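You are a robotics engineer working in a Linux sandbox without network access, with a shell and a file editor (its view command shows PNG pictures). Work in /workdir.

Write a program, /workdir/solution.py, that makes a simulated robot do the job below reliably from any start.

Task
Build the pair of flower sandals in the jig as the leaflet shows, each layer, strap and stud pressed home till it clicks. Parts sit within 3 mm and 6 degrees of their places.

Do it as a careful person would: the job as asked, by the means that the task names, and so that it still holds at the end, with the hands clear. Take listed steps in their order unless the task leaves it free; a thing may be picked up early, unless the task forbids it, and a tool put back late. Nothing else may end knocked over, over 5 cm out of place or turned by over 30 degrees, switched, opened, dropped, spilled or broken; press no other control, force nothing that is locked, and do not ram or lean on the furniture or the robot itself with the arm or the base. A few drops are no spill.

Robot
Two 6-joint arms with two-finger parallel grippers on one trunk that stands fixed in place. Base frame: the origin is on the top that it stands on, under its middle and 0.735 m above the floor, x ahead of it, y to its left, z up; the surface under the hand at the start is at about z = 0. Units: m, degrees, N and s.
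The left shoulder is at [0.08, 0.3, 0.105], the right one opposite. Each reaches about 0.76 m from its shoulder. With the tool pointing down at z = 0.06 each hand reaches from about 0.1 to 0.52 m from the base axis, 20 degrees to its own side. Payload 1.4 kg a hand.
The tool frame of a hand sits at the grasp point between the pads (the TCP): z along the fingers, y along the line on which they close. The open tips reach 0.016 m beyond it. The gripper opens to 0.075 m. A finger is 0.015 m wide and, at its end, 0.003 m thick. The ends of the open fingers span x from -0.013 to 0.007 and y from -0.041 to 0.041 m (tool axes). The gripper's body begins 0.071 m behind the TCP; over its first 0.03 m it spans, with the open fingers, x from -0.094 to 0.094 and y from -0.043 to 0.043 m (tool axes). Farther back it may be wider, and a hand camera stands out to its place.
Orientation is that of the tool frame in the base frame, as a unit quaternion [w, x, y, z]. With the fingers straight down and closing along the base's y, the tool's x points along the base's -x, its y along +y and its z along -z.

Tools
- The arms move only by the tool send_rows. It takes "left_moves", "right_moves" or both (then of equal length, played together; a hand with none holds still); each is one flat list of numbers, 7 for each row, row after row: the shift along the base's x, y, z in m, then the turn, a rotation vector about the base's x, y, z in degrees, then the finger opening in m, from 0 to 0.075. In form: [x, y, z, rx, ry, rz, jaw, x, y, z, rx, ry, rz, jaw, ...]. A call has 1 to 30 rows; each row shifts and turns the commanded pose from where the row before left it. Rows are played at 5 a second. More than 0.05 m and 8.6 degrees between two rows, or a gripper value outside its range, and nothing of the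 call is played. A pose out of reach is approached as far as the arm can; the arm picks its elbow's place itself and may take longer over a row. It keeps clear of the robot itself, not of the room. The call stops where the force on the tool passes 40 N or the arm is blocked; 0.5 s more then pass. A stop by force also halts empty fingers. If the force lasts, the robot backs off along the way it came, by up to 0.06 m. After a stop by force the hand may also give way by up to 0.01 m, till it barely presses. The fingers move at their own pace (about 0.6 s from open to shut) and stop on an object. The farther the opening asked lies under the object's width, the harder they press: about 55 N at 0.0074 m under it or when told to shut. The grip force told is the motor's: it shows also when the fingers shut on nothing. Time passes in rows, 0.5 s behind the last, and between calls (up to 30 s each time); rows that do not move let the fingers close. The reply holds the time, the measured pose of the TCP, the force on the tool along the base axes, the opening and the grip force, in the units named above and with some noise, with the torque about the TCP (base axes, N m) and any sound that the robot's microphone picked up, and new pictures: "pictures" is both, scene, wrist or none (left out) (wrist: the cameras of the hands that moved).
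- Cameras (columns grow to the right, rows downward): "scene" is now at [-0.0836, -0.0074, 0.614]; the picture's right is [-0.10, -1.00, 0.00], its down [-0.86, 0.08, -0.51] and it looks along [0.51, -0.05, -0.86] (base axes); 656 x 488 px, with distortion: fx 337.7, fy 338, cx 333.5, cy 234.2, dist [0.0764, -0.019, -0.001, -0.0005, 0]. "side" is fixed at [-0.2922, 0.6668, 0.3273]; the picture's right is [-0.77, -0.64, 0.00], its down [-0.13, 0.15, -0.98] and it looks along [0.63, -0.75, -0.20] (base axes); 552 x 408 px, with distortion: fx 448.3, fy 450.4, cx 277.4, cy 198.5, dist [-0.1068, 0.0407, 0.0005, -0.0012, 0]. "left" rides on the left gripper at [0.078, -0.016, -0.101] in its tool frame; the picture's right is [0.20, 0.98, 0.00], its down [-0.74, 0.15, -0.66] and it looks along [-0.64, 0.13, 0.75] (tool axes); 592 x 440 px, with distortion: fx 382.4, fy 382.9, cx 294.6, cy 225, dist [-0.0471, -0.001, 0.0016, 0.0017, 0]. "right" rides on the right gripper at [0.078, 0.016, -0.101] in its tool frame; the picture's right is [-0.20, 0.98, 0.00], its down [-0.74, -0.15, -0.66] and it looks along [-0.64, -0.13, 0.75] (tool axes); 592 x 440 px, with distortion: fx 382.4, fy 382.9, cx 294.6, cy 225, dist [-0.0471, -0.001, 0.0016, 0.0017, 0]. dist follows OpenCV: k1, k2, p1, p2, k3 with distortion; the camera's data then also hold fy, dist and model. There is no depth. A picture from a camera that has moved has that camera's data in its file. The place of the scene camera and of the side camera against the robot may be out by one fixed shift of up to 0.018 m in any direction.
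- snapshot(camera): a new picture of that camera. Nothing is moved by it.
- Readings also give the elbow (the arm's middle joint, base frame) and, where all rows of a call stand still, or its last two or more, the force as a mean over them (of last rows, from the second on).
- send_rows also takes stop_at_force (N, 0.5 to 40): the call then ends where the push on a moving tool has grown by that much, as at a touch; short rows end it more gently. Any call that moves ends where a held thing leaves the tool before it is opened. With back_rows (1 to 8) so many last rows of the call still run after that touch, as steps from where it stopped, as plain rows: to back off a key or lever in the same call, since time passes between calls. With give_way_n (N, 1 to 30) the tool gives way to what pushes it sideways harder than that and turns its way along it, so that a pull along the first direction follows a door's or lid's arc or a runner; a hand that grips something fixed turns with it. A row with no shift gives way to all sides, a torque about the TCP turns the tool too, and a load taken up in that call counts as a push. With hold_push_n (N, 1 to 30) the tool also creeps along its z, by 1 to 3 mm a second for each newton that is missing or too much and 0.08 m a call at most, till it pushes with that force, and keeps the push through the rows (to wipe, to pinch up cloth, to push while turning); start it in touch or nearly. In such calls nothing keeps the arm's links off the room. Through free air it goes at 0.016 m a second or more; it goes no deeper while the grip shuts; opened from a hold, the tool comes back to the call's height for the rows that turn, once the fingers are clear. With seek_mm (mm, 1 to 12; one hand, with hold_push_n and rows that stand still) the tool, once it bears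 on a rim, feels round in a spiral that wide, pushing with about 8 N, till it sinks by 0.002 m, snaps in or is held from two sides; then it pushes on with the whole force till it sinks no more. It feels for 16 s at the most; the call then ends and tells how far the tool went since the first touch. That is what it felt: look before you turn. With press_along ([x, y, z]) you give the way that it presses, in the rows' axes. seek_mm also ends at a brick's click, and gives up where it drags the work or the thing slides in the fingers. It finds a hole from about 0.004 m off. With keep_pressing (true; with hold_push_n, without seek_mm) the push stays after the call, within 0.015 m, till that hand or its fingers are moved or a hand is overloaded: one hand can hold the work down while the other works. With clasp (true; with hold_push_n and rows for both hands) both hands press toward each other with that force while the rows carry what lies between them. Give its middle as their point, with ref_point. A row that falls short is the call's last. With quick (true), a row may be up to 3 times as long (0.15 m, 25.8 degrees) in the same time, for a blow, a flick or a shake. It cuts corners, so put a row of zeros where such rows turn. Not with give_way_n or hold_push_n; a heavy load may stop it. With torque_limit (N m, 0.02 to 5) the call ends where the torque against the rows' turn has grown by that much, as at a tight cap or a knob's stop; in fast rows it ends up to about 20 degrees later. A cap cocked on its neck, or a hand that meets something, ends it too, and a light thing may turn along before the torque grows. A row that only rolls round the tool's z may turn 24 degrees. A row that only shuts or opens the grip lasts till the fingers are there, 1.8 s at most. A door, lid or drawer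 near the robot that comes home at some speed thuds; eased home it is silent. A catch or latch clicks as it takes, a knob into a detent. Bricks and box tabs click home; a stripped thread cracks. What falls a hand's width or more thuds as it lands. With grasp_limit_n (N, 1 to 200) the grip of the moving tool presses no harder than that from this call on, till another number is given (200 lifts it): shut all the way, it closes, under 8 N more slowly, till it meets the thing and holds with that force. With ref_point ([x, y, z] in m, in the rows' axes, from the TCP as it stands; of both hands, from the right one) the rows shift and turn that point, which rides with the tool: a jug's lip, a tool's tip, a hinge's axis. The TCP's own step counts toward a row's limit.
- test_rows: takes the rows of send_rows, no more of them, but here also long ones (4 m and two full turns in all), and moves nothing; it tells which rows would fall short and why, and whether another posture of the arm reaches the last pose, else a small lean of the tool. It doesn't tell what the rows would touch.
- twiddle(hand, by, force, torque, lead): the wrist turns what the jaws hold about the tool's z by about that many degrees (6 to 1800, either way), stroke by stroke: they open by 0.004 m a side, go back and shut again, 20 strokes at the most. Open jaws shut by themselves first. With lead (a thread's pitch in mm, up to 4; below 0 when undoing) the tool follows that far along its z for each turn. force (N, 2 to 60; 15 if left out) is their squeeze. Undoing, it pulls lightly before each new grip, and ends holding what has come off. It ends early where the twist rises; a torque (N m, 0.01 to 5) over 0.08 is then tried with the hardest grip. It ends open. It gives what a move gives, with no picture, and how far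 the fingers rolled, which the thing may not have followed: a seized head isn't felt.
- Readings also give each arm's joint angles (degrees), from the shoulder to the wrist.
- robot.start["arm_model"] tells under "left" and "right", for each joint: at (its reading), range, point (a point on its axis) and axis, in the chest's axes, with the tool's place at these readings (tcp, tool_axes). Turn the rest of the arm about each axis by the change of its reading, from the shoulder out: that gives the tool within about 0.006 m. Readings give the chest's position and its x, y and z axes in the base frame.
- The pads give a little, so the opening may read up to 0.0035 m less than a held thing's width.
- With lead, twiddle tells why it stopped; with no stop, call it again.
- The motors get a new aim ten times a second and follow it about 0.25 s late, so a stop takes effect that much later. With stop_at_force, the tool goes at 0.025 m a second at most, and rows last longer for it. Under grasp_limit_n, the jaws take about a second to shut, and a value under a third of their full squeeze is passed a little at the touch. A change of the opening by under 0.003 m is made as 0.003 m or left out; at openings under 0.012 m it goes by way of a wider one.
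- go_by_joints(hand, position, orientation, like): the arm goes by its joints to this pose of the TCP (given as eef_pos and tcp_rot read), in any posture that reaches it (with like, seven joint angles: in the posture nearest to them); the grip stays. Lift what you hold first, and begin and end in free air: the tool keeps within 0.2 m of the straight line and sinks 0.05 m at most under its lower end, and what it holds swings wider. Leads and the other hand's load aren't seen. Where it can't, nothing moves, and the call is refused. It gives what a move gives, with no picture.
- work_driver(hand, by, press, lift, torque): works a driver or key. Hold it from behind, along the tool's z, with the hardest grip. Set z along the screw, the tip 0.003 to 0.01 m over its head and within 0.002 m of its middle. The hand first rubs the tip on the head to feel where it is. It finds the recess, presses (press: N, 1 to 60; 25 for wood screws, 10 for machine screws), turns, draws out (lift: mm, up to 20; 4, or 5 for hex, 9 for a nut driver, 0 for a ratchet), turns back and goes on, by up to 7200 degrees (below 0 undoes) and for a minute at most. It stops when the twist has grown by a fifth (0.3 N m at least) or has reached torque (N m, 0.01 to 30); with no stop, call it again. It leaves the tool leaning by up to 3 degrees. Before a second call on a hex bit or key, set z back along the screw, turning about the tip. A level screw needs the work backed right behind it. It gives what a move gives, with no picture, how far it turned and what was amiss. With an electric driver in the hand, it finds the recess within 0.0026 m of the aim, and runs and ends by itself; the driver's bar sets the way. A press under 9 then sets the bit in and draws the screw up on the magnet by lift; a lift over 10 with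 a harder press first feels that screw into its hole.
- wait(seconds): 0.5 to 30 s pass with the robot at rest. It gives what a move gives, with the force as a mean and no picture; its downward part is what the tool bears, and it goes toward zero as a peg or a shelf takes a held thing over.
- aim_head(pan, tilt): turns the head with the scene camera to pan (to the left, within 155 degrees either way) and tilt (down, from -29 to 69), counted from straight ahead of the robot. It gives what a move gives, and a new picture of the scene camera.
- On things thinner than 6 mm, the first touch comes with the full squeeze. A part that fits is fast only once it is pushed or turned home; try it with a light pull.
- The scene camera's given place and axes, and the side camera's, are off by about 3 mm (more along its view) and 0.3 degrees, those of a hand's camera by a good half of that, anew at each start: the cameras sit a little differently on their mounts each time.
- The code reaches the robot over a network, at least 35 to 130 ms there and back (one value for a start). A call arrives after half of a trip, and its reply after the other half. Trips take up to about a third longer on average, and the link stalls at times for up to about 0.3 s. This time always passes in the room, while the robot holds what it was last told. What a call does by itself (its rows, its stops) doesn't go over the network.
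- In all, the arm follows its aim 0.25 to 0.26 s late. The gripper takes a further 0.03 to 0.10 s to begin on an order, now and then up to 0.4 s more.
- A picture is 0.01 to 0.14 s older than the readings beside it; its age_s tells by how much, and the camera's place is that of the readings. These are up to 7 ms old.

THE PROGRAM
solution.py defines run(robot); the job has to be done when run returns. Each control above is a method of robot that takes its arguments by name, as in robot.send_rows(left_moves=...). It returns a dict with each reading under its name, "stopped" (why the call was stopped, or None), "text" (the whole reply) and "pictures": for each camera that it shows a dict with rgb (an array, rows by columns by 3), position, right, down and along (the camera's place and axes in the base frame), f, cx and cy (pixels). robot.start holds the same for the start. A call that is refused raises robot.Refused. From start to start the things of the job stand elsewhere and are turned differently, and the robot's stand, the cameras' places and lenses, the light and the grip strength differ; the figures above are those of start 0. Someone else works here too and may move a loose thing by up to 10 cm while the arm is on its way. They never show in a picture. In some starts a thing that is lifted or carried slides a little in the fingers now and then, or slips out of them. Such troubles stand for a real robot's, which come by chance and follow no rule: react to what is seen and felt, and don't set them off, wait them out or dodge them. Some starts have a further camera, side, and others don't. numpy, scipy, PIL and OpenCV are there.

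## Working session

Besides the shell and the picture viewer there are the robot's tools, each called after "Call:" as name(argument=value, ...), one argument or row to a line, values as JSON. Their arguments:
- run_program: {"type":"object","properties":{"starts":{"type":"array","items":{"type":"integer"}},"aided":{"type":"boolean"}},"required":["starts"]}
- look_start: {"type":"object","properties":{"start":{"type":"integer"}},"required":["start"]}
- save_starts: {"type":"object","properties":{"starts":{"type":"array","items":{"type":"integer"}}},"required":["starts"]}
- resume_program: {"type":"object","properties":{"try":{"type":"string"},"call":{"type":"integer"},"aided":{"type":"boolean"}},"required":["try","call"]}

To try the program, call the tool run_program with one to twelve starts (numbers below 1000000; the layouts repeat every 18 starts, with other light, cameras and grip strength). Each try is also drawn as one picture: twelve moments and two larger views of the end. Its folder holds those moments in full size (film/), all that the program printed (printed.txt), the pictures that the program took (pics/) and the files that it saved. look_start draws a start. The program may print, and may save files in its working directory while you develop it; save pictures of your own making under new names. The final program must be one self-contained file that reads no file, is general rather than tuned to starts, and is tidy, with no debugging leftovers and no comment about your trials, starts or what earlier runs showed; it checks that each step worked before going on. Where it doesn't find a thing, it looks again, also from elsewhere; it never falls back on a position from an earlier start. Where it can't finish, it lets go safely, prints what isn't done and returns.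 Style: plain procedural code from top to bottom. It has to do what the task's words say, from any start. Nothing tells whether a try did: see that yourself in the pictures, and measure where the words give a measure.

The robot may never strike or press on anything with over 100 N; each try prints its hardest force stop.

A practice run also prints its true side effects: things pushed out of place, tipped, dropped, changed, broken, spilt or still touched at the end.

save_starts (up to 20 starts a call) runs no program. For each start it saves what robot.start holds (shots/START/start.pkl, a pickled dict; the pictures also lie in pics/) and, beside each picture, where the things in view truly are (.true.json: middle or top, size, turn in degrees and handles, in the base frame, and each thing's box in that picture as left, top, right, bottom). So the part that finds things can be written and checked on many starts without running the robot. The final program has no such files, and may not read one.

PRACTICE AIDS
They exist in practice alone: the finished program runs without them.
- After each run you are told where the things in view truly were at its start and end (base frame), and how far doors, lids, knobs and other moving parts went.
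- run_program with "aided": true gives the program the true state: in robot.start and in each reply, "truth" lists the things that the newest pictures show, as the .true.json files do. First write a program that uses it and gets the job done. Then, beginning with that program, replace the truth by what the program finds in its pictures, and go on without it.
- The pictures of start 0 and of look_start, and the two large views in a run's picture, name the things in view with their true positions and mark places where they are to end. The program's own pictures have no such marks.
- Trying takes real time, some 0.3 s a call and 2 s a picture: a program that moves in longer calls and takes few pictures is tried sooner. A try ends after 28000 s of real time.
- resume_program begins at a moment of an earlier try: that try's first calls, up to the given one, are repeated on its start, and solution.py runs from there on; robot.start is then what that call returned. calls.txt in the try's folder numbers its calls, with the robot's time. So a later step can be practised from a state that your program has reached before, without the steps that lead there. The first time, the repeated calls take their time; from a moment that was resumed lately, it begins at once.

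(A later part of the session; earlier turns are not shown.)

View /workdir/view/s0.png

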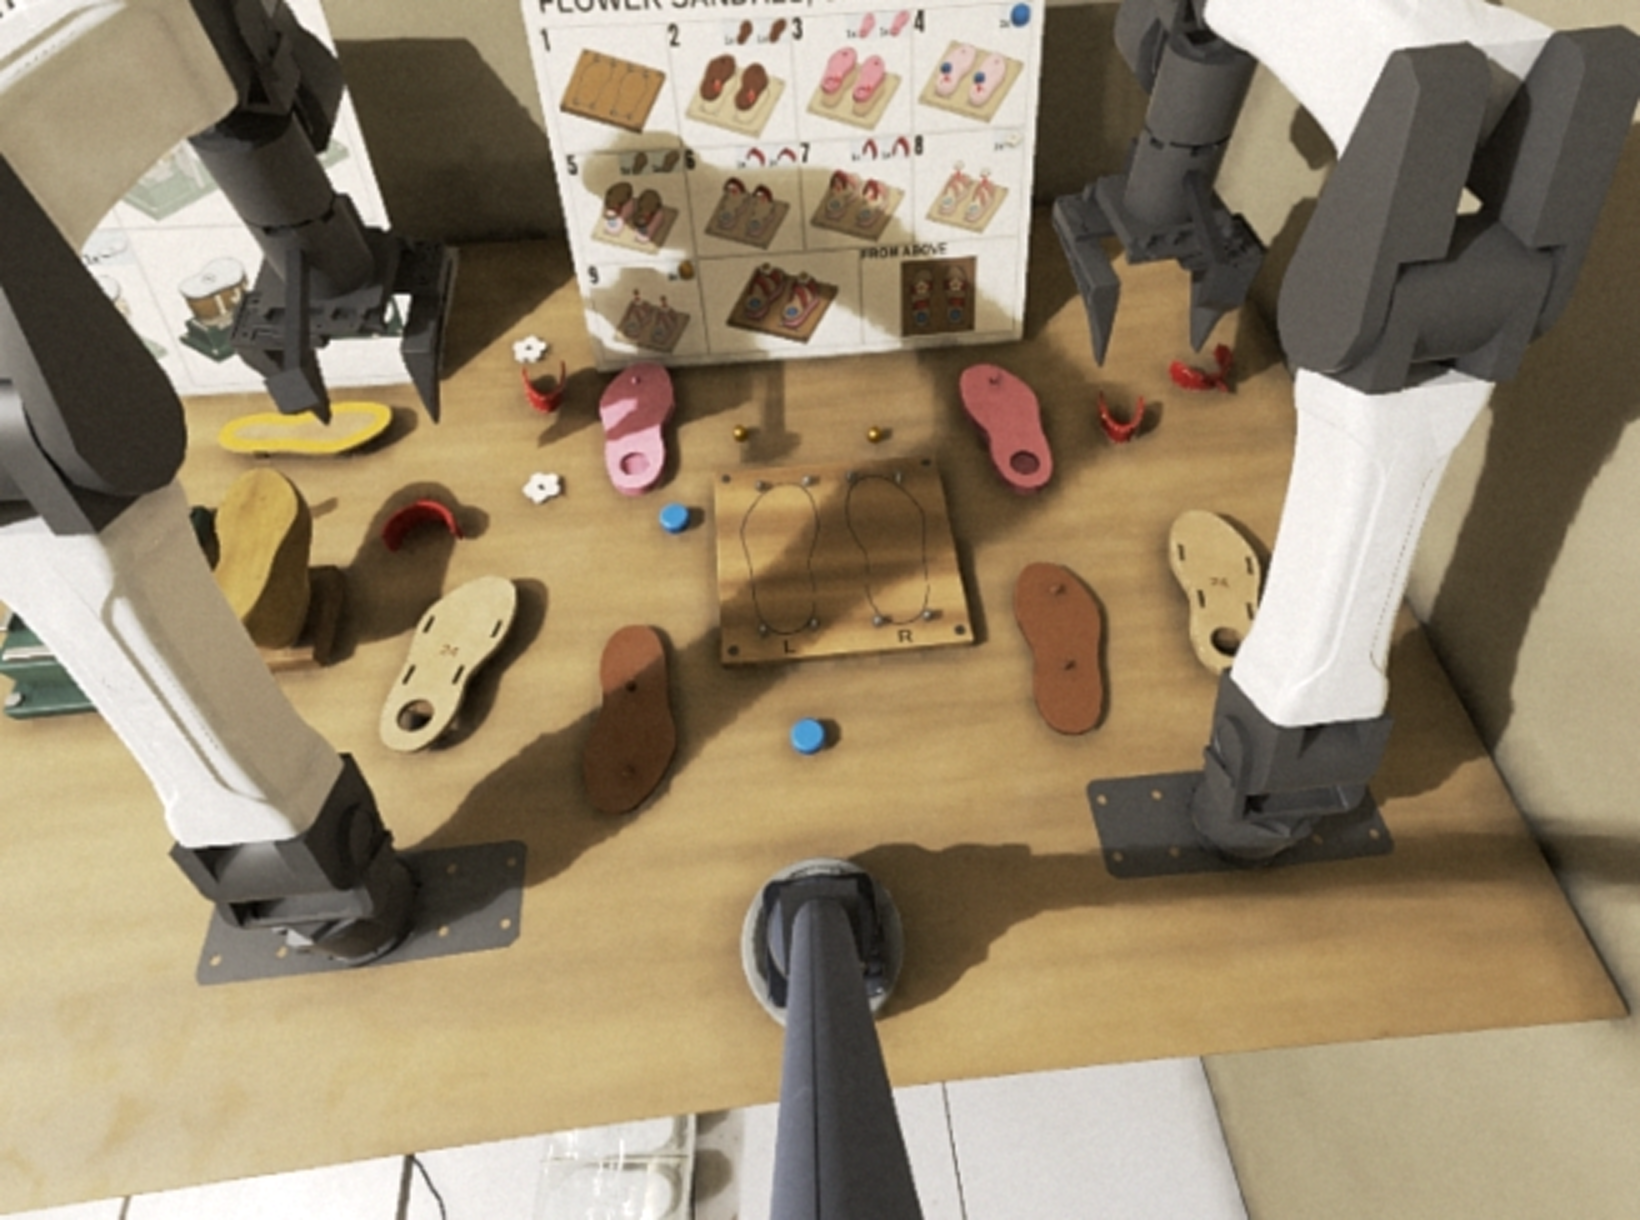

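View /workdir/view/all0.png

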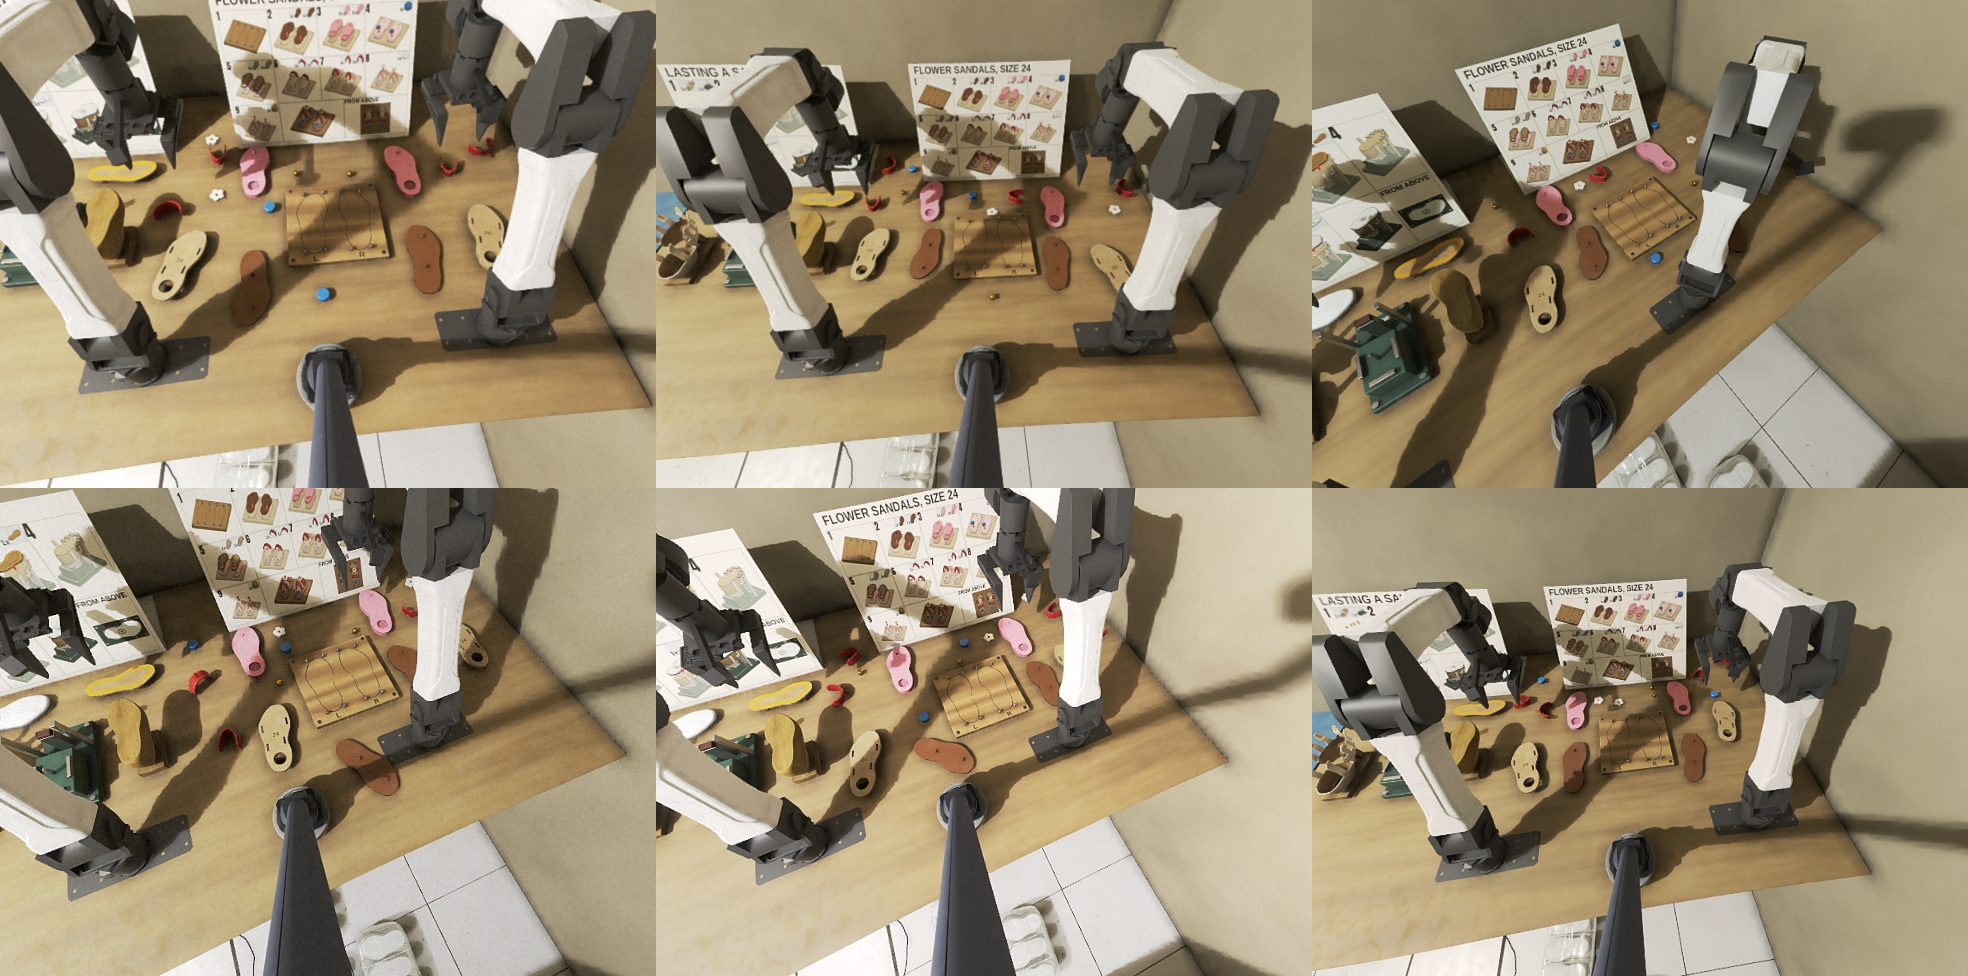

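View /workdir/view/all1.png

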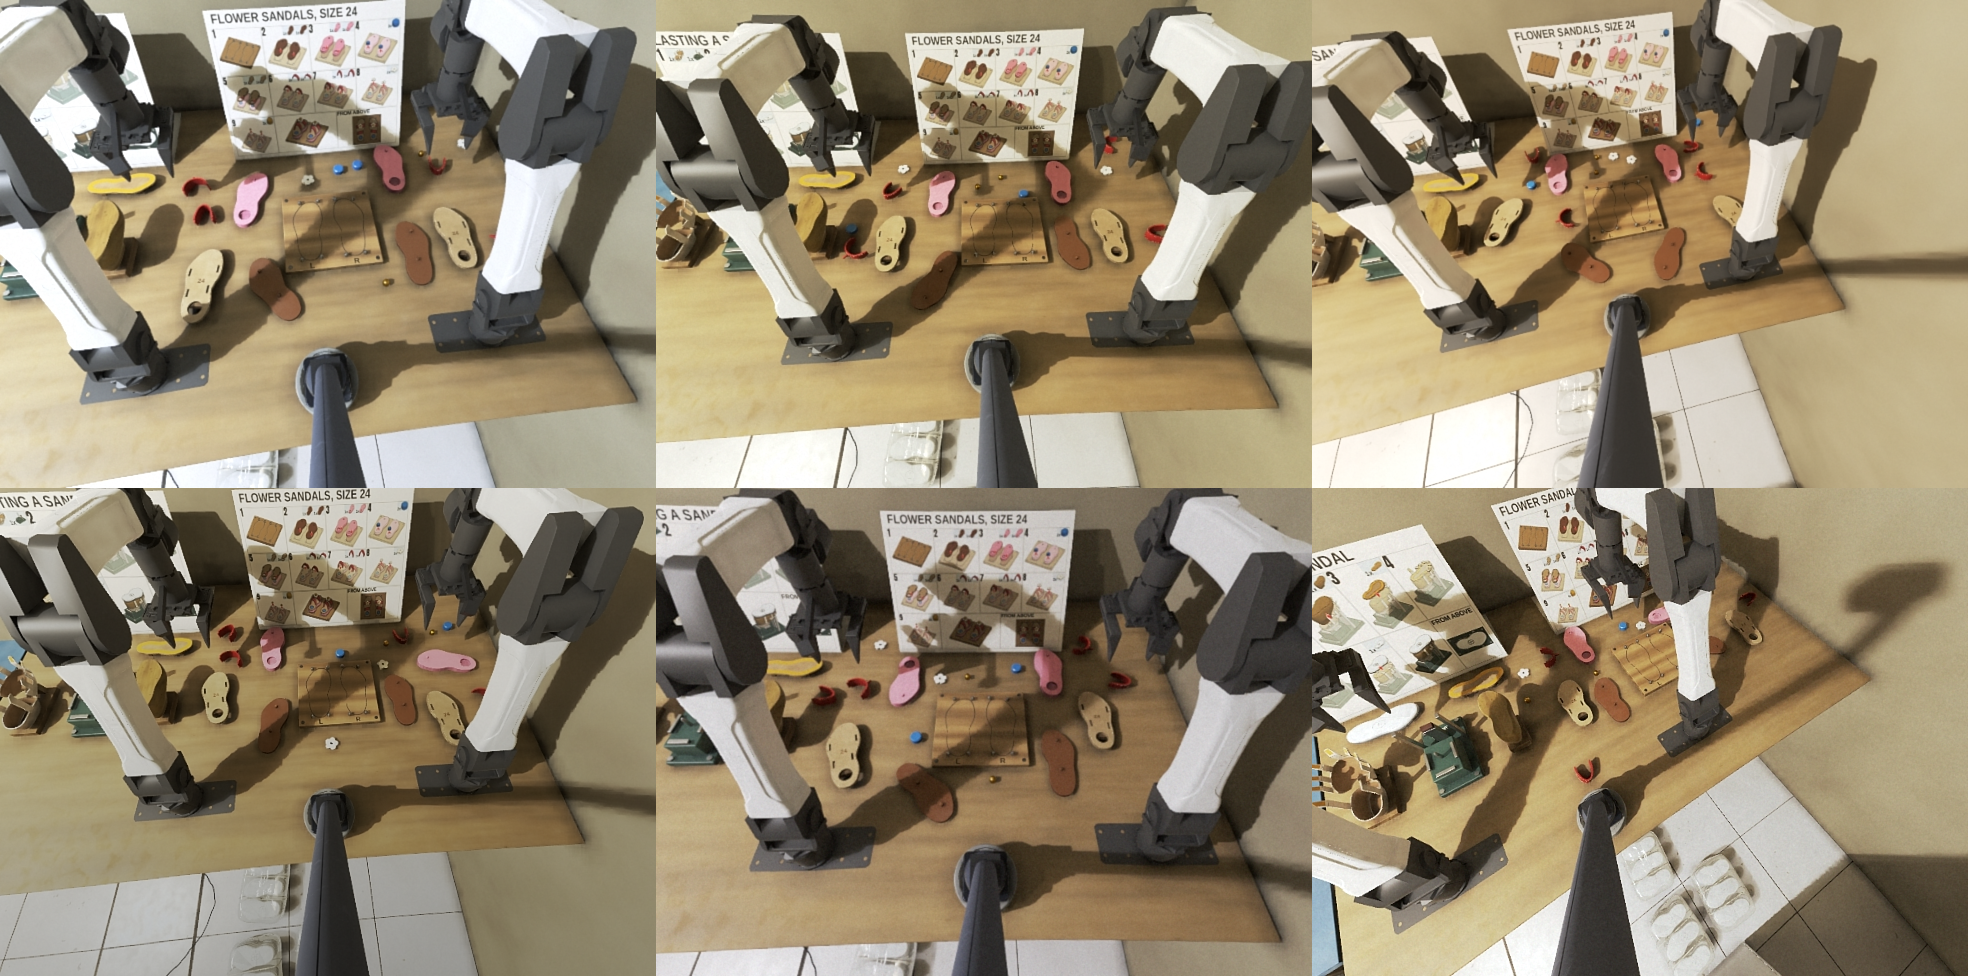

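View /workdir/view/all2.png

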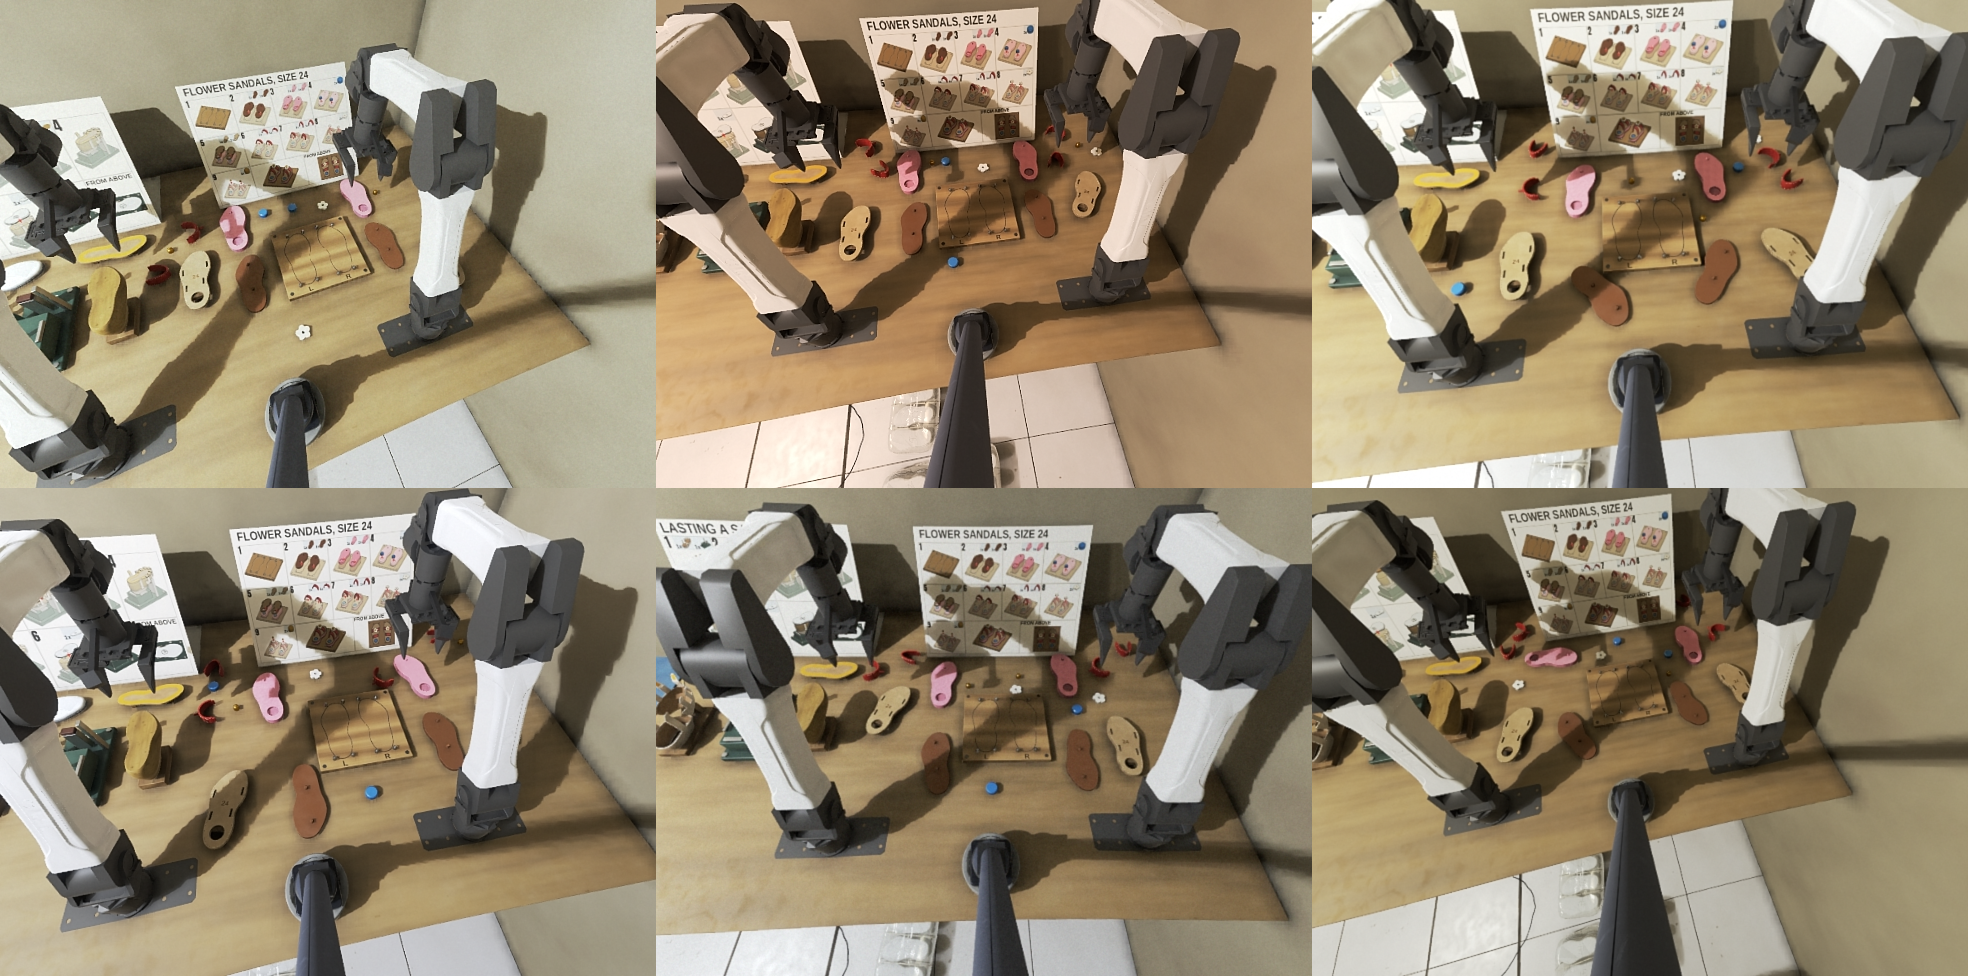

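```bash
cd /workdir; python3 -c "
import json,glob
for s in range(18):
    T={}
    for f in glob.glob(f'shots/{s}/pics/*.true.json'):
        for t in json.load(open(f))['things']:
            T[(t['name'],tuple(t['centre']))]=t
    print('---',s,len(T))
    print('; '.join(f\"{k[0].replace('left','L').replace('right','R')} {t['centre'][0]:.2f},{t['centre'][1]:.2f},{t['yaw']:.0f}\"+(f\" t{t['tilt']}\" if t['tilt'] not in (0,91) else '') for k,t in sorted(T.items())))
"
```

```text
--- 0 16
flower stud 0.43,-0.09,95; flower stud 0.45,0.04,-87; heel cushion 0.15,-0.00,-145; heel cushion 0.36,0.10,61; L footbed 0.23,0.27,-19; L instep strap 0.52,0.21,-86; L midsole 0.47,0.13,0; L toe strap 0.37,0.31,91; L tread sole 0.18,0.13,-180; R footbed 0.23,-0.34,-11; R instep strap 0.43,-0.32,80; R midsole 0.43,-0.21,5; R toe strap 0.47,-0.41,120; R tread sole 0.20,-0.21,-7; strap flower 0.41,0.21,99; strap flower 0.58,0.24,67
--- 1 16
flower stud 0.16,-0.03,35; flower stud 0.51,0.21,-41; heel cushion 0.48,0.01,61; heel cushion 0.60,0.20,155; L footbed 0.29,0.27,-11; L instep strap 0.46,0.29,-91; L midsole 0.47,0.13,0; L toe strap 0.61,0.26,-17; L tread sole 0.29,0.13,169; R footbed 0.21,-0.33,15; R instep strap 0.47,-0.12,-5; R midsole 0.42,-0.22,-7; R toe strap 0.47,-0.43,19; R tread sole 0.25,-0.19,-9; strap flower 0.40,-0.39,-122; strap flower 0.41,-0.04,-160
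--- 2 16
flower stud 0.31,-0.53,-158; flower stud 0.56,-0.05,75; heel cushion 0.18,-0.29,167; heel cushion 0.58,-0.59,34; L footbed 0.24,-0.04,-18; L instep strap 0.49,-0.33,-73; L midsole 0.47,-0.17,0; L toe strap 0.43,-0.06,76; L tread sole 0.29,-0.18,163; R footbed 0.27,-0.62,-3; R instep strap 0.33,-0.73,-172; R midsole 0.46,-0.51,3; R toe strap 0.41,-0.71,179; R tread sole 0.15,-0.49,-24; strap flower 0.46,-0.65,169; strap flower 0.50,-0.26,-177
--- 3 16
cemented insole 0.43,0.27,-90; flower stud 0.30,-0.05,-110; flower stud 0.38,-0.28,-42; heel cushion 0.39,-0.10,91; heel cushion 0.48,0.11,-47; L footbed 0.17,-0.00,-9; L instep strap 0.20,0.09,73; L midsole 0.41,-0.01,1; L toe strap 0.37,0.11,25; L tread sole 0.05,-0.16,-151; R footbed 0.23,-0.50,2; R midsole 0.41,-0.35,-8; R toe strap 0.37,-0.45,109; R tread sole 0.22,-0.35,6; strap flower 0.45,-0.10,-138; strap flower 0.47,-0.49,17
--- 4 16
flower stud 0.38,-0.13,-134; flower stud 0.44,0.13,174; heel cushion 0.24,0.01,44; heel cushion 0.43,-0.16,69; L footbed 0.18,0.17,-15; L instep strap 0.50,0.14,16; L midsole 0.41,0.03,-5; L toe strap 0.39,0.19,-5; L tread sole 0.13,-0.00,-131; R footbed 0.23,-0.41,0; R instep strap 0.44,-0.46,15; R midsole 0.40,-0.31,1; R toe strap 0.32,-0.52,37; R tread sole 0.22,-0.32,0; strap flower 0.43,-0.24,153; strap flower 0.53,-0.41,-133
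--- 5 16
flower stud 0.48,-0.13,-166; flower stud 0.51,-0.12,3; heel cushion 0.45,-0.33,-107; heel cushion 0.59,0.25,130; L footbed 0.26,0.25,17; L instep strap 0.50,0.30,-2; L midsole 0.44,0.13,0; L toe strap 0.45,0.23,167; L tread sole 0.25,0.13,1; R footbed 0.33,-0.32,-11; R instep strap 0.54,-0.29,-123; R midsole 0.45,-0.21,1; R toe strap 0.60,-0.41,-127; R tread sole 0.23,-0.20,-14; strap flower 0.46,-0.00,-106; strap flower 0.48,0.06,-164
--- 6 16
flower stud 0.17,-0.14,-39; flower stud 0.50,-0.30,91; heel cushion 0.48,-0.08,-55; heel cushion 0.48,-0.13,9; L footbed 0.20,0.22,-8; L instep strap 0.38,0.23,87; L midsole 0.41,0.13,-13; L toe strap 0.47,0.26,96; L tread sole 0.18,0.09,33; R footbed 0.25,-0.30,1; R instep strap 0.45,-0.32,84; R midsole 0.47,-0.21,0; R toe strap 0.24,-0.40,-7; R tread sole 0.23,-0.21,-2; strap flower 0.46,-0.01,28; strap flower 0.53,-0.42,180
--- 7 16
flower stud 0.45,0.02,-74; flower stud 0.48,-0.05,-153; heel cushion 0.33,0.33,173; heel cushion 0.42,-0.10,144; L footbed 0.28,0.23,0; L instep strap 0.44,0.25,-131; L midsole 0.43,0.12,-6; L toe strap 0.26,0.31,-147; L tread sole 0.18,0.12,154; R footbed 0.28,-0.30,1; R instep strap 0.27,-0.41,-3; R midsole 0.45,-0.21,-3; R toe strap 0.59,-0.37,-17; R tread sole 0.27,-0.20,-174; strap flower 0.49,-0.35,-59; strap flower 0.53,0.23,119
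--- 8 16
flower stud 0.45,0.01,46; flower stud 0.51,0.01,153; heel cushion 0.44,0.21,36; heel cushion 0.59,-0.35,-109; L footbed 0.32,0.28,-23; L instep strap 0.55,0.20,-85; L midsole 0.47,0.13,0; L toe strap 0.30,0.12,176; L tread sole 0.16,0.08,45; R footbed 0.20,-0.34,14; R instep strap 0.48,-0.30,166; R midsole 0.44,-0.21,0; R toe strap 0.37,-0.30,21; R tread sole 0.14,-0.14,147; strap flower 0.48,-0.10,-92; strap flower 0.50,-0.05,170
--- 9 16
flower stud 0.46,-0.20,-16; flower stud 0.49,-0.33,-54; heel cushion 0.43,-0.06,103; heel cushion 0.51,-0.38,-149; L footbed 0.31,0.26,10; L instep strap 0.53,0.25,55; L midsole 0.47,0.13,0; L toe strap 0.44,0.23,57; L tread sole 0.23,0.12,-10; R footbed 0.21,-0.30,7; R instep strap 0.48,-0.24,104; R midsole 0.38,-0.34,75; R toe strap 0.26,-0.41,-163; R tread sole 0.27,-0.20,3; strap flower 0.16,-0.02,-17; strap flower 0.39,-0.17,145
--- 10 16
flower stud 0.18,-0.01,167; flower stud 0.46,0.04,-134; heel cushion 0.28,0.15,29; heel cushion 0.48,-0.08,-158; L footbed 0.24,0.29,17; L instep strap 0.39,0.37,-16; L midsole 0.44,0.19,178; L toe strap 0.42,0.29,38; L tread sole 0.16,0.12,-132; R footbed 0.32,-0.25,1; R instep strap 0.43,-0.32,163; R midsole 0.47,-0.16,0; R toe strap 0.55,-0.26,163; R tread sole 0.22,-0.15,0; strap flower 0.45,0.11,144; strap flower 0.57,0.28,-142
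--- 11 16
flower stud 0.35,-0.17,-10; flower stud 0.37,0.03,57; heel cushion 0.46,-0.32,-30; heel cushion 0.61,-0.63,155; L footbed 0.28,-0.07,0; L instep strap 0.10,-0.01,-100; L midsole 0.47,-0.17,0; L toe strap 0.47,-0.08,-20; L tread sole 0.25,-0.16,1; R footbed 0.25,-0.63,-9; R instep strap 0.34,-0.73,-172; R midsole 0.44,-0.48,-92; R toe strap 0.45,-0.61,-90; R tread sole 0.28,-0.49,-159; strap flower 0.44,-0.37,-92; strap flower 0.46,0.01,73
--- 12 16
flower stud 0.44,0.20,38; flower stud 0.46,-0.37,108; heel cushion 0.48,-0.12,-19; heel cushion 0.48,-0.04,76; L footbed 0.33,0.14,0; L instep strap 0.38,0.22,-11; L midsole 0.46,0.04,2; L toe strap 0.48,0.14,2; L tread sole 0.28,0.03,0; R footbed 0.19,-0.42,-4; R instep strap 0.39,-0.54,111; R midsole 0.46,-0.31,-1; R toe strap 0.64,-0.44,120; R tread sole 0.28,-0.31,0; strap flower 0.13,-0.05,-67; strap flower 0.46,-0.20,-92
--- 13 16
flower stud 0.49,0.07,-105; flower stud 0.50,-0.37,-52; heel cushion 0.17,0.03,-117; heel cushion 0.49,0.03,-62; L footbed 0.28,0.26,-4; L instep strap 0.47,0.20,-45; L midsole 0.47,0.13,0; L toe strap 0.57,0.24,25; L tread sole 0.28,0.12,-4; R footbed 0.31,-0.34,-28; R instep strap 0.45,-0.29,-98; R midsole 0.46,-0.21,-3; R toe strap 0.56,-0.32,-122; R tread sole 0.28,-0.21,2; strap flower 0.45,-0.08,101; strap flower 0.47,-0.42,72
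--- 14 16
flower stud 0.33,-0.17,59; flower stud 0.45,-0.01,170; heel cushion 0.20,0.34,174; heel cushion 0.47,-0.28,-85; L footbed 0.24,0.23,3; L instep strap 0.57,0.22,-120; L midsole 0.43,0.11,-5; L toe strap 0.44,0.23,176; L tread sole 0.17,0.07,-137; R footbed 0.21,-0.33,24; R instep strap 0.41,-0.38,36; R midsole 0.44,-0.20,0; R toe strap 0.49,-0.36,-156; R tread sole 0.20,-0.17,-33; strap flower 0.46,-0.13,136; strap flower 0.56,-0.34,80
--- 15 16
flower stud 0.42,0.13,0; flower stud 0.53,-0.49,135; heel cushion 0.15,-0.13,77; heel cushion 0.49,0.18,-15; L footbed 0.17,0.15,-15; L instep strap 0.55,0.18,76; L midsole 0.43,0.05,8; L toe strap 0.41,0.20,174; L tread sole 0.16,-0.01,-179; R footbed 0.27,-0.45,-7; R instep strap 0.56,-0.43,179; R midsole 0.44,-0.32,10; R toe strap 0.43,-0.23,39; R tread sole 0.24,-0.32,-2; strap flower 0.45,-0.51,-11; strap flower 0.49,-0.07,-91
--- 16 16
flower stud 0.43,0.05,113; flower stud 0.47,-0.09,24; heel cushion 0.15,-0.01,173; heel cushion 0.35,-0.22,-69; L footbed 0.35,0.25,-21; L instep strap 0.54,0.22,161; L midsole 0.44,0.12,-2; L toe strap 0.48,0.30,-15; L tread sole 0.21,0.12,9; R footbed 0.24,-0.31,-3; R instep strap 0.56,-0.39,96; R midsole 0.47,-0.21,0; R toe strap 0.48,-0.30,27; R tread sole 0.22,-0.21,175; strap flower 0.39,-0.29,154; strap flower 0.42,-0.07,-54
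--- 17 16
flower stud 0.34,-0.17,-36; flower stud 0.56,-0.34,169; heel cushion 0.41,-0.19,-32; heel cushion 0.49,-0.05,137; L footbed 0.23,0.26,-18; L instep strap 0.51,0.28,-98; L midsole 0.47,0.15,-96; L toe strap 0.58,0.23,-21; L tread sole 0.20,0.11,26; R footbed 0.26,-0.35,10; R instep strap 0.62,-0.30,138; R midsole 0.43,-0.26,-1; R toe strap 0.47,-0.35,-45; R tread sole 0.23,-0.20,-168; strap flower 0.39,0.25,20; strap flower 0.45,0.01,-96
```

```bash
mkdir -p /workdir/dev && cd /workdir/dev && cat > base.py <<'EOF'
import pickle, time
import numpy as np, cv2
from scipy.spatial.transform import Rotation as Rot

S = {}
LOG = []
def quat_R(q): return Rot.from_quat([q[1], q[2], q[3], q[0]]).as_matrix()
def Rz(d): return Rot.from_euler('z', d, degrees=True).as_matrix()
def Ry(d): return Rot.from_euler('y', d, degrees=True).as_matrix()
def Rx(d): return Rot.from_euler('x', d, degrees=True).as_matrix()
DOWN = np.diag([-1., 1, -1])
def init(robot):
    S['robot'] = robot; S['last'] = robot.start
    S['cmd'] = {h: [np.array(robot.start[h+'_eef_pos']), quat_R(robot.start[h+'_tcp_rot']), robot.start[h+'_grip_width']] for h in ('left','right')}
    LOG.append(('start', robot.start))
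def keep(tag, r):
    S['last'] = {**S['last'], **r}; LOG.append((tag, r)); return r
def save():
    pickle.dump(LOG, open('log.pkl','wb'))
def move(h, p=None, R=None, jaw=None, step=0.03, astep=7, pictures='none', tag='move', hold=0, **kw):
    p0,R0,j0 = S['cmd'][h]
    p = p0 if p is None else np.array(p,float); R = R0 if R is None else R; jaw = j0 if jaw is None else jaw
    rv = Rot.from_matrix(R@R0.T).as_rotvec(degrees=True)
    n = max(1,int(np.ceil(max(np.linalg.norm(p-p0)/step, np.linalg.norm(rv)/astep))))
    rows = [list((p-p0)/n)+list(rv/n)+[jaw]]*n + [[0]*6+[jaw]]*hold
    while rows:
        part, rows = rows[:30], rows[30:]
        r = S['robot'].send_rows(**{h+'_moves':[float(x) for row in part for x in row]}, pictures=pictures if not rows else 'none', **kw)
        keep(tag, r)
        if r['stopped']: print('stopped', r['stopped']); break
    S['cmd'][h] = [p,R,jaw]
    return r
def snap(c, tag='snap'):
    return keep(tag, S['robot'].snapshot(camera=c))
EOF
cat > e1.py <<'EOF'
def run(robot):
    init(robot)
    r=move('left',[0.35,0.2,0.2]); print(r['text']); print(r.keys())
    for y,z,t in [(0.06,0.22,35),(-0.06,0.22,35),(0.06,0.14,30),(-0.08,0.14,30)]:
        r=move('left',[0.47,y,z],Rz(-12)@Ry(-t)@DOWN,pictures='wrist',tag='leaf')
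        print(r['text'])
    r=move('left',[0.36,0.0,0.1],DOWN,pictures='both',tag='jig'); print(r['text'])
    r=snap('left'); print(r['text'])
    r=robot.test_rows(left_moves=[0.4,0,0,0,0,0,0.07]); print(r)
    save()
EOF
cat base.py e1.py > ../solution.py
```

```text
(no output)
```

Call:
run_program(
  starts=[0],
  aided=true,
)

```text
start 0: the program ran to its end; ended at 10 s after 8 calls; force stops 0; side effects: none; picture: runs/002_start0/film.png
truly, at the start (base frame, m): left tread sole middle [0.18, 0.13, 0.007], turned -180.0 degrees; heel cushion middle [0.146, -0.003, 0.007], turned -145.0 degrees; strap flower middle [0.577, 0.236, 0.003], turned 67.0 degrees; right tread sole middle [0.204, -0.21, 0.007], turned -7.0 degrees; heel cushion middle [0.357, 0.096, 0.007], turned 61.0 degrees; strap flower middle [0.405, 0.212, 0.003], turned 99.0 degrees; left midsole middle [0.465, 0.13, 0.009], turned 0.0 degrees; left footbed middle [0.235, 0.268, 0.016], turned -19.0 degrees; left toe strap middle [0.373, 0.307, 0.011], turned 91.0 degrees; left instep strap middle [0.518, 0.215, 0.011], turned -86.0 degrees; flower stud middle [0.45, 0.035, 0.006], turned -87.0 degrees; right midsole middle [0.43, -0.213, 0.009], turned 5.0 degrees; right footbed middle [0.234, -0.342, 0.016], turned -11.0 degrees; right toe strap middle [0.468, -0.413, 0.011], turned 120.0 degrees; right instep strap middle [0.426, -0.317, 0.011], turned 80.0 degrees; flower stud middle [0.435, -0.089, 0.006], turned 95.0 degrees
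truly, at the end (base frame, m): left tread sole middle [0.18, 0.13, 0.007], turned -180.0 degrees; heel cushion middle [0.146, -0.003, 0.007], turned -145.0 degrees; strap flower middle [0.577, 0.236, 0.003], turned 67.0 degrees; right tread sole middle [0.204, -0.21, 0.007], turned -7.0 degrees; heel cushion middle [0.357, 0.096, 0.007], turned 61.0 degrees; strap flower middle [0.405, 0.212, 0.003], turned 99.0 degrees; left midsole middle [0.465, 0.13, 0.009], turned 0.0 degrees; left footbed middle [0.235, 0.268, 0.016], turned -19.0 degrees; left toe strap middle [0.373, 0.307, 0.011], turned 91.0 degrees; left instep strap middle [0.518, 0.215, 0.011], turned -86.0 degrees; flower stud middle [0.45, 0.035, 0.006], turned -87.0 degrees; right midsole middle [0.43, -0.213, 0.009], turned 5.0 degrees; right footbed middle [0.234, -0.342, 0.016], turned -11.0 degrees; right toe strap middle [0.468, -0.413, 0.011], turned 120.0 degrees; right instep strap middle [0.426, -0.317, 0.011], turned 80.0 degrees; flower stud middle [0.435, -0.089, 0.006], turned 95.0 degrees
all short': 'row 1 (row 1: joint 4 at its end (1 is at the shoulder); short by 0.348 m and 0.0 degrees; no clear posture reaches the last pose from here)', 'truth': [{'name': 'left tread sole', 'centre': [0.18, 0.13, 0.007], 'size': [0.151, 0.067, 0.014], 'yaw': -180.0, 'tilt': 0, 'foot_top_z': [0.0, 0.014]}, {'name': 'heel cushion', 'centre': [0.146, -0.003, 0.007], 'size': [0.025, 0.025, 0.013], 'yaw': -145.0, 'tilt': 0, 'foot_top_z': [0.0, 0.013]}, {'name': 'strap flower', 'centre': [0.577, 0.236, 0.003], 'size': [0.03, 0.029, 0.006], 'yaw': 67.0, 'tilt': 0, 'foot_top_z': [0.0, 0.006]}, {'name': 'right tread sole', 'centre': [0.204, -0.21, 0.007], 'size': [0.151, 0.067, 0.014], 'yaw': -7.0, 'tilt': 0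, 'foot_top_z': [0.0, 0.014]}, {'name': 'heel cushion', 'centre': [0.357, 0.096, 0.007], 'size': [0.025, 0.025, 0.013], 'yaw': 61.0, 'tilt': 0, 'foot_top_z': [0.0, 0.013]}, {'name': 'strap flower', 'centre': [0.405, 0.212, 0.003], 'size': [0.03, 0.029, 0.006], 'yaw': 99.0, 'tilt': 0, 'foot_top_z': [0.0, 0.006]}, {'name': 'left midsole', 'centre': [0.465, 0.13, 0.009], 'size': [0.151, 0.067, 0.017], 'yaw': 0.0, 'tilt': 0, 'foot_top_z': [0.0, 0.017]}, {'name': 'left footbed', 'centre': [0.235, 0.268, 0.016], 'size': [0.151, 0.067, 0.007], 'yaw': -19.0, 'tilt': 0, 'foot_top_z': [0.012, 0.019]}, {'name': 'left toe strap', 'centre': [0.373, 0.307, 0.011], 'size': [0.03, 0.055, 0.048], 'yaw': 91.0, 'tilt': 91, 'foot_top_z': [-0.007, 0.03]}, {'name': 'left instep strap', 'centre': [0.518, 0.215, 0.011], 'size': [0.028, 0.039, 0.046], 'yaw': -86.0, 'tilt': 91, 'foot_top_z': [-0.007, 0.028]}, {'name': 'flower stud', 'centre': [0.45, 0.035, 0.006], 'size': [0.014, 0.014, 0.012], 'yaw': -87.0, 'tilt': 0, 'foot_top_z': [0.0, 0.013]}, {'name': 'right midsole', 'centre': [0.43, -0.213, 0.009], 'size': [0.151, 0.067, 0.017], 'yaw': 5.0, 'tilt': 0, 'foot_top_z': [0.0, 0.017]}, {'name': 'right footbed', 'centre': [0.234, -0.342, 0.016], 'size': [0.151, 0.067, 0.007], 'yaw': -11.0, 'tilt': 0, 'foot_top_z': [0.012, 0.019]}, {'name': 'right toe strap', 'centre': [0.468, -0.413, 0.011], 'size': [0.03, 0.055, 0.048], 'yaw': 120.0, 'tilt': 91, 'foot_top_z': [-0.007, 0.03]}, {'name': 'right instep strap', 'centre': [0.426, -0.317, 0.011], 'size': [0.028, 0.039, 0.046], 'yaw': 80.0, 'tilt': 91, 'foot_top_z': [-0.007, 0.028]}, {'name': 'flower stud', 'centre': [0.435, -0.089, 0.006], 'size': [0.014, 0.014, 0.012], 'yaw': 95.0, 'tilt': 0, 'foot_top_z': [0.0, 0.013]}], 'pictures': {}}
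```

```bash
cd /workdir/runs/002_start0; ls -R . | head -50; cat calls.txt; cut -c1-300 printed.txt | head -120
```

```text
.:
calls.txt
film
film.png
log.pkl
pics
printed.txt
solution.py

./film:
00_0s.png
01_0s.png
02_6s.png
03_6s.png
04_6s.png
05_6s.png
06_9s.png
07_9s.png
08_9s.png
09_9s.png
10_10s.png
11_10s.png

./pics:
000_left.json
000_left.png
000_right.json
000_right.png
000_scene.json
000_scene.png
000_side.json
000_side.png
002_left.json
002_left.png
003_left.json
003_left.png
004_left.json
004_left.png
006_left.json
006_left.png
007_left.json
007_left.png
007_scene.json
007_scene.png
008_left.json
008_left.png
1 1.2 s send_rows
2 3.2 s send_rows
3 4.6 s send_rows
4 6.2 s send_rows
5 7.8 s send_rows
6 9.5 s send_rows
7 9.6 s snapshot
8 9.6 s test_rows
clock: 1.2
left_eef_pos: [0.3725, 0.2464, 0.1626]
left_tcp_rot: [-0.001, 0.0, 1.0, -0.002]
left_ft_force: [2.8, -0.3, 0.5]
left_moment: [-0.01, -0.02, 0.01]
left_grip_width: 0.075
left_finger_force: 0.0
left_joint angles: [8.4, 20.8, 0.0, 71.3, 87.9, 89.8, 8.4]
left_elbow: [0.1718, 0.283, 0.3519]
left hand out of reach, approached as far as the arm can: row 3 (row 3: joint 4 at its end (1 is at the shoulder); short by 0.01 m and 0.0 degrees)
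right_eef_pos: [0.3992, -0.2979, 0.1311]
right_tcp_rot: [0.004, 0.001, 1.0, 0.001]
right_ft_force: [0.4, -0.5, -0.3]
right_moment: [0.03, -0.01, 0.0]
right_grip_width: 0.075
right_finger_force: 0.0
right_joint angles: [0.3, 24.7, 0.0, 72.9, 81.9, 89.9, 0.4]
right_elbow: [0.1901, -0.2991, 0.345]
left joints allow a turn about the tool's z of: [130.0, -110.0]
chest position: [-0.0002, -0.0001, 0.1052]
chest axes: [[1.0, 0.0, 0.0], [0.0, 1.0, 0.0], [0.0, 0.0, 1.0]]
head pan, tilt: [-5.6, 59.2]
dict_keys(['stopped', 'text', 'clock', 'left_eef_pos', 'left_tcp_rot', 'left_ft_force', 'left_moment', 'left_grip_width', 'left_finger_force', 'left_joint angles', 'left_elbow', 'left hand out of reach, approached as far as the arm can', 'right_eef_pos', 'right_tcp_rot', 'right_ft_force', 'right_mom
clock: 3.2
left_eef_pos: [0.4893, 0.1056, 0.1839]
left_tcp_rot: [0.301, 0.098, 0.948, -0.035]
left_ft_force: [-4.1, 2.6, -2.2]
left_moment: [-0.06, -0.01, -0.03]
left_grip_width: 0.075
left_finger_force: 0.1
left_joint angles: [26.0, 23.5, 0.0, 66.7, 55.2, 97.8, 11.8]
left_elbow: [0.1729, 0.2449, 0.3471]
right_eef_pos: [0.3992, -0.2979, 0.1311]
right_tcp_rot: [0.004, 0.001, 1.0, 0.001]
right_ft_force: [0.6, 1.1, -0.1]
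right_moment: [-0.02, -0.04, -0.03]
right_grip_width: 0.075
right_finger_force: 0.1
right_joint angles: [0.3, 24.7, 0.0, 72.9, 81.9, 89.9, 0.4]
right_elbow: [0.1901, -0.2991, 0.345]
left joints allow a turn about the tool's z of: [130.0, -110.0]
chest position: [-0.0002, -0.0001, 0.1052]
chest axes: [[1.0, 0.0, 0.0], [0.0, 1.0, 0.0], [0.0, 0.0, 1.0]]
head pan, tilt: [-5.6, 59.2]
clock: 4.6
left_eef_pos: [0.4884, -0.0128, 0.1811]
left_tcp_rot: [0.297, 0.101, 0.949, -0.031]
left_ft_force: [1.9, -0.5, 0.4]
left_moment: [0.04, 0.04, -0.02]
left_grip_width: 0.075
left_finger_force: 0.1
left_joint angles: [39.0, 51.9, 0.0, 18.8, 77.7, 105.0, 22.6]
left_elbow: [0.2369, 0.1568, 0.2681]
right_eef_pos: [0.3992, -0.2979, 0.1311]
right_tcp_rot: [0.004, 0.001, 1.0, 0.001]
right_ft_force: [-1.5, -0.2, 0.0]
right_moment: [-0.02, 0.0, 0.02]
right_grip_width: 0.075
right_finger_force: 0.0
right_joint angles: [0.3, 24.7, 0.0, 72.9, 81.9, 89.9, 0.4]
right_elbow: [0.1901, -0.2991, 0.345]
left joints allow a turn about the tool's z of: [0.0, -10.0]
chest position: [-0.0002, -0.0001, 0.1052]
chest axes: [[1.0, 0.0, 0.0], [0.0, 1.0, 0.0], [0.0, 0.0, 1.0]]
head pan, tilt: [-5.6, 59.2]
clock: 6.2
left_eef_pos: [0.492, 0.1067, 0.1015]
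left_tcp_rot: [0.26, 0.102, 0.96, -0.027]
left_ft_force: [3.9, -0.9, 1.8]
left_moment: [0.02, 0.05, 0.03]
left_grip_width: 0.075
left_finger_force: 0.0
left_joint angles: [25.4, 27.0, 0.0, 78.7, 44.7, 96.7, 11.5]
left_elbow: [0.186, 0.2401, 0.3402]
right_eef_pos: [0.3992, -0.2979, 0.1311]
right_tcp_rot: [0.004, 0.001, 1.0, 0.001]
right_ft_force: [0.0, 1.4, -0.5]
right_moment: [-0.06, 0.02, 0.0]
right_grip_width: 0.075
right_finger_force: 0.0
right_joint angles: [0.3, 24.7, 0.0, 72.9, 81.9, 89.9, 0.4]
right_elbow: [0.1901, -0.2991, 0.345]
left joints allow a turn about the tool's z of: [130.0, -110.0]
chest position: [-0.0002, -0.0001, 0.1052]
chest axes: [[1.0, 0.0, 0.0], [0.0, 1.0, 0.0], [0.0, 0.0, 1.0]]
head pan, tilt: [-5.6, 59.2]
clock: 7.8
left_eef_pos: [0.4903, -0.0353, 0.1036]
left_tcp_rot: [0.261, 0.104, 0.959, -0.029]
left_ft_force: [-1.9, -0.3, -0.3]
left_moment: [-0.01, 0.03, 0.0]
left_grip_width: 0.075
left_finger_force: 0.0
left_joint angles: [40.2, 51.4, 0.0, 37.3, 63.8, 103.5, 24.5]
left_elbow: [0.233, 0.1539, 0.2701]
right_eef_pos: [0.3992, -0.2979, 0.1311]
right_tcp_rot: [0.004, 0.001, 1.0, 0.001]
right_ft_force: [-0.4, 0.8, -0.5]
right_moment: [-0.02, 0.01, 0.02]
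right_grip_width: 0.075
right_finger_force: 0.0
right_joint angles: [0.3, 24.7, 0.0, 72.9, 81.9, 89.9, 0.4]
right_elbow: [0.1901, -0.2991, 0.345]
left joints allow a turn about the tool's z of: [140.0, -90.0]
chest position: [-0.0002, -0.0001, 0.1052]
chest axes: [[1.0, 0.0, 0.0], [0.0, 1.0, 0.0], [0.0, 0.0, 1.0]]
head pan, tilt: [-5.6, 59.2]
clock: 9.5
left_eef_pos: [0.3833, 0.0456, 0.0619]
left_tcp_rot: [0.004, 0.002, 1.0, 0.002]
left_ft_force: [-3.4, 2.9, -1.1]
left_moment: [0.03, -0.05, -0.02]
left_grip_width: 0.075
left_finger_force: 0.0
left_joint angles: [34.9, 41.1, 0.0, 63.0, 75.6, 90.4, 34.7]
left_elbow: [0.219, 0.1889, 0.3039]
right_eef_pos: [0.3992, -0.2978, 0.1311]
right_tcp_rot: [0.004, 0.001, 1.0, 0.001]
right_ft_force: [-0.4, 0.8, -0.9]
right_moment: [0.01, -0.02, 0.02]
```

View /workdir/runs/002_start0/film.png

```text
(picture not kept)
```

```bash
cd /workdir/runs/002_start0/pics; python3 -c "
import cv2,numpy as np
ims=[cv2.resize(cv2.imread(f'00{i}_left.png')[::-1,::-1],None,fx=1.6,fy=1.6,interpolation=cv2.INTER_CUBIC) for i in (2,3,4,6)]
cv2.imwrite('/workdir/view/a.png',np.vstack([np.hstack(ims[:2]),np.hstack(ims[2:])]))
"
```

```text
(no output)
```

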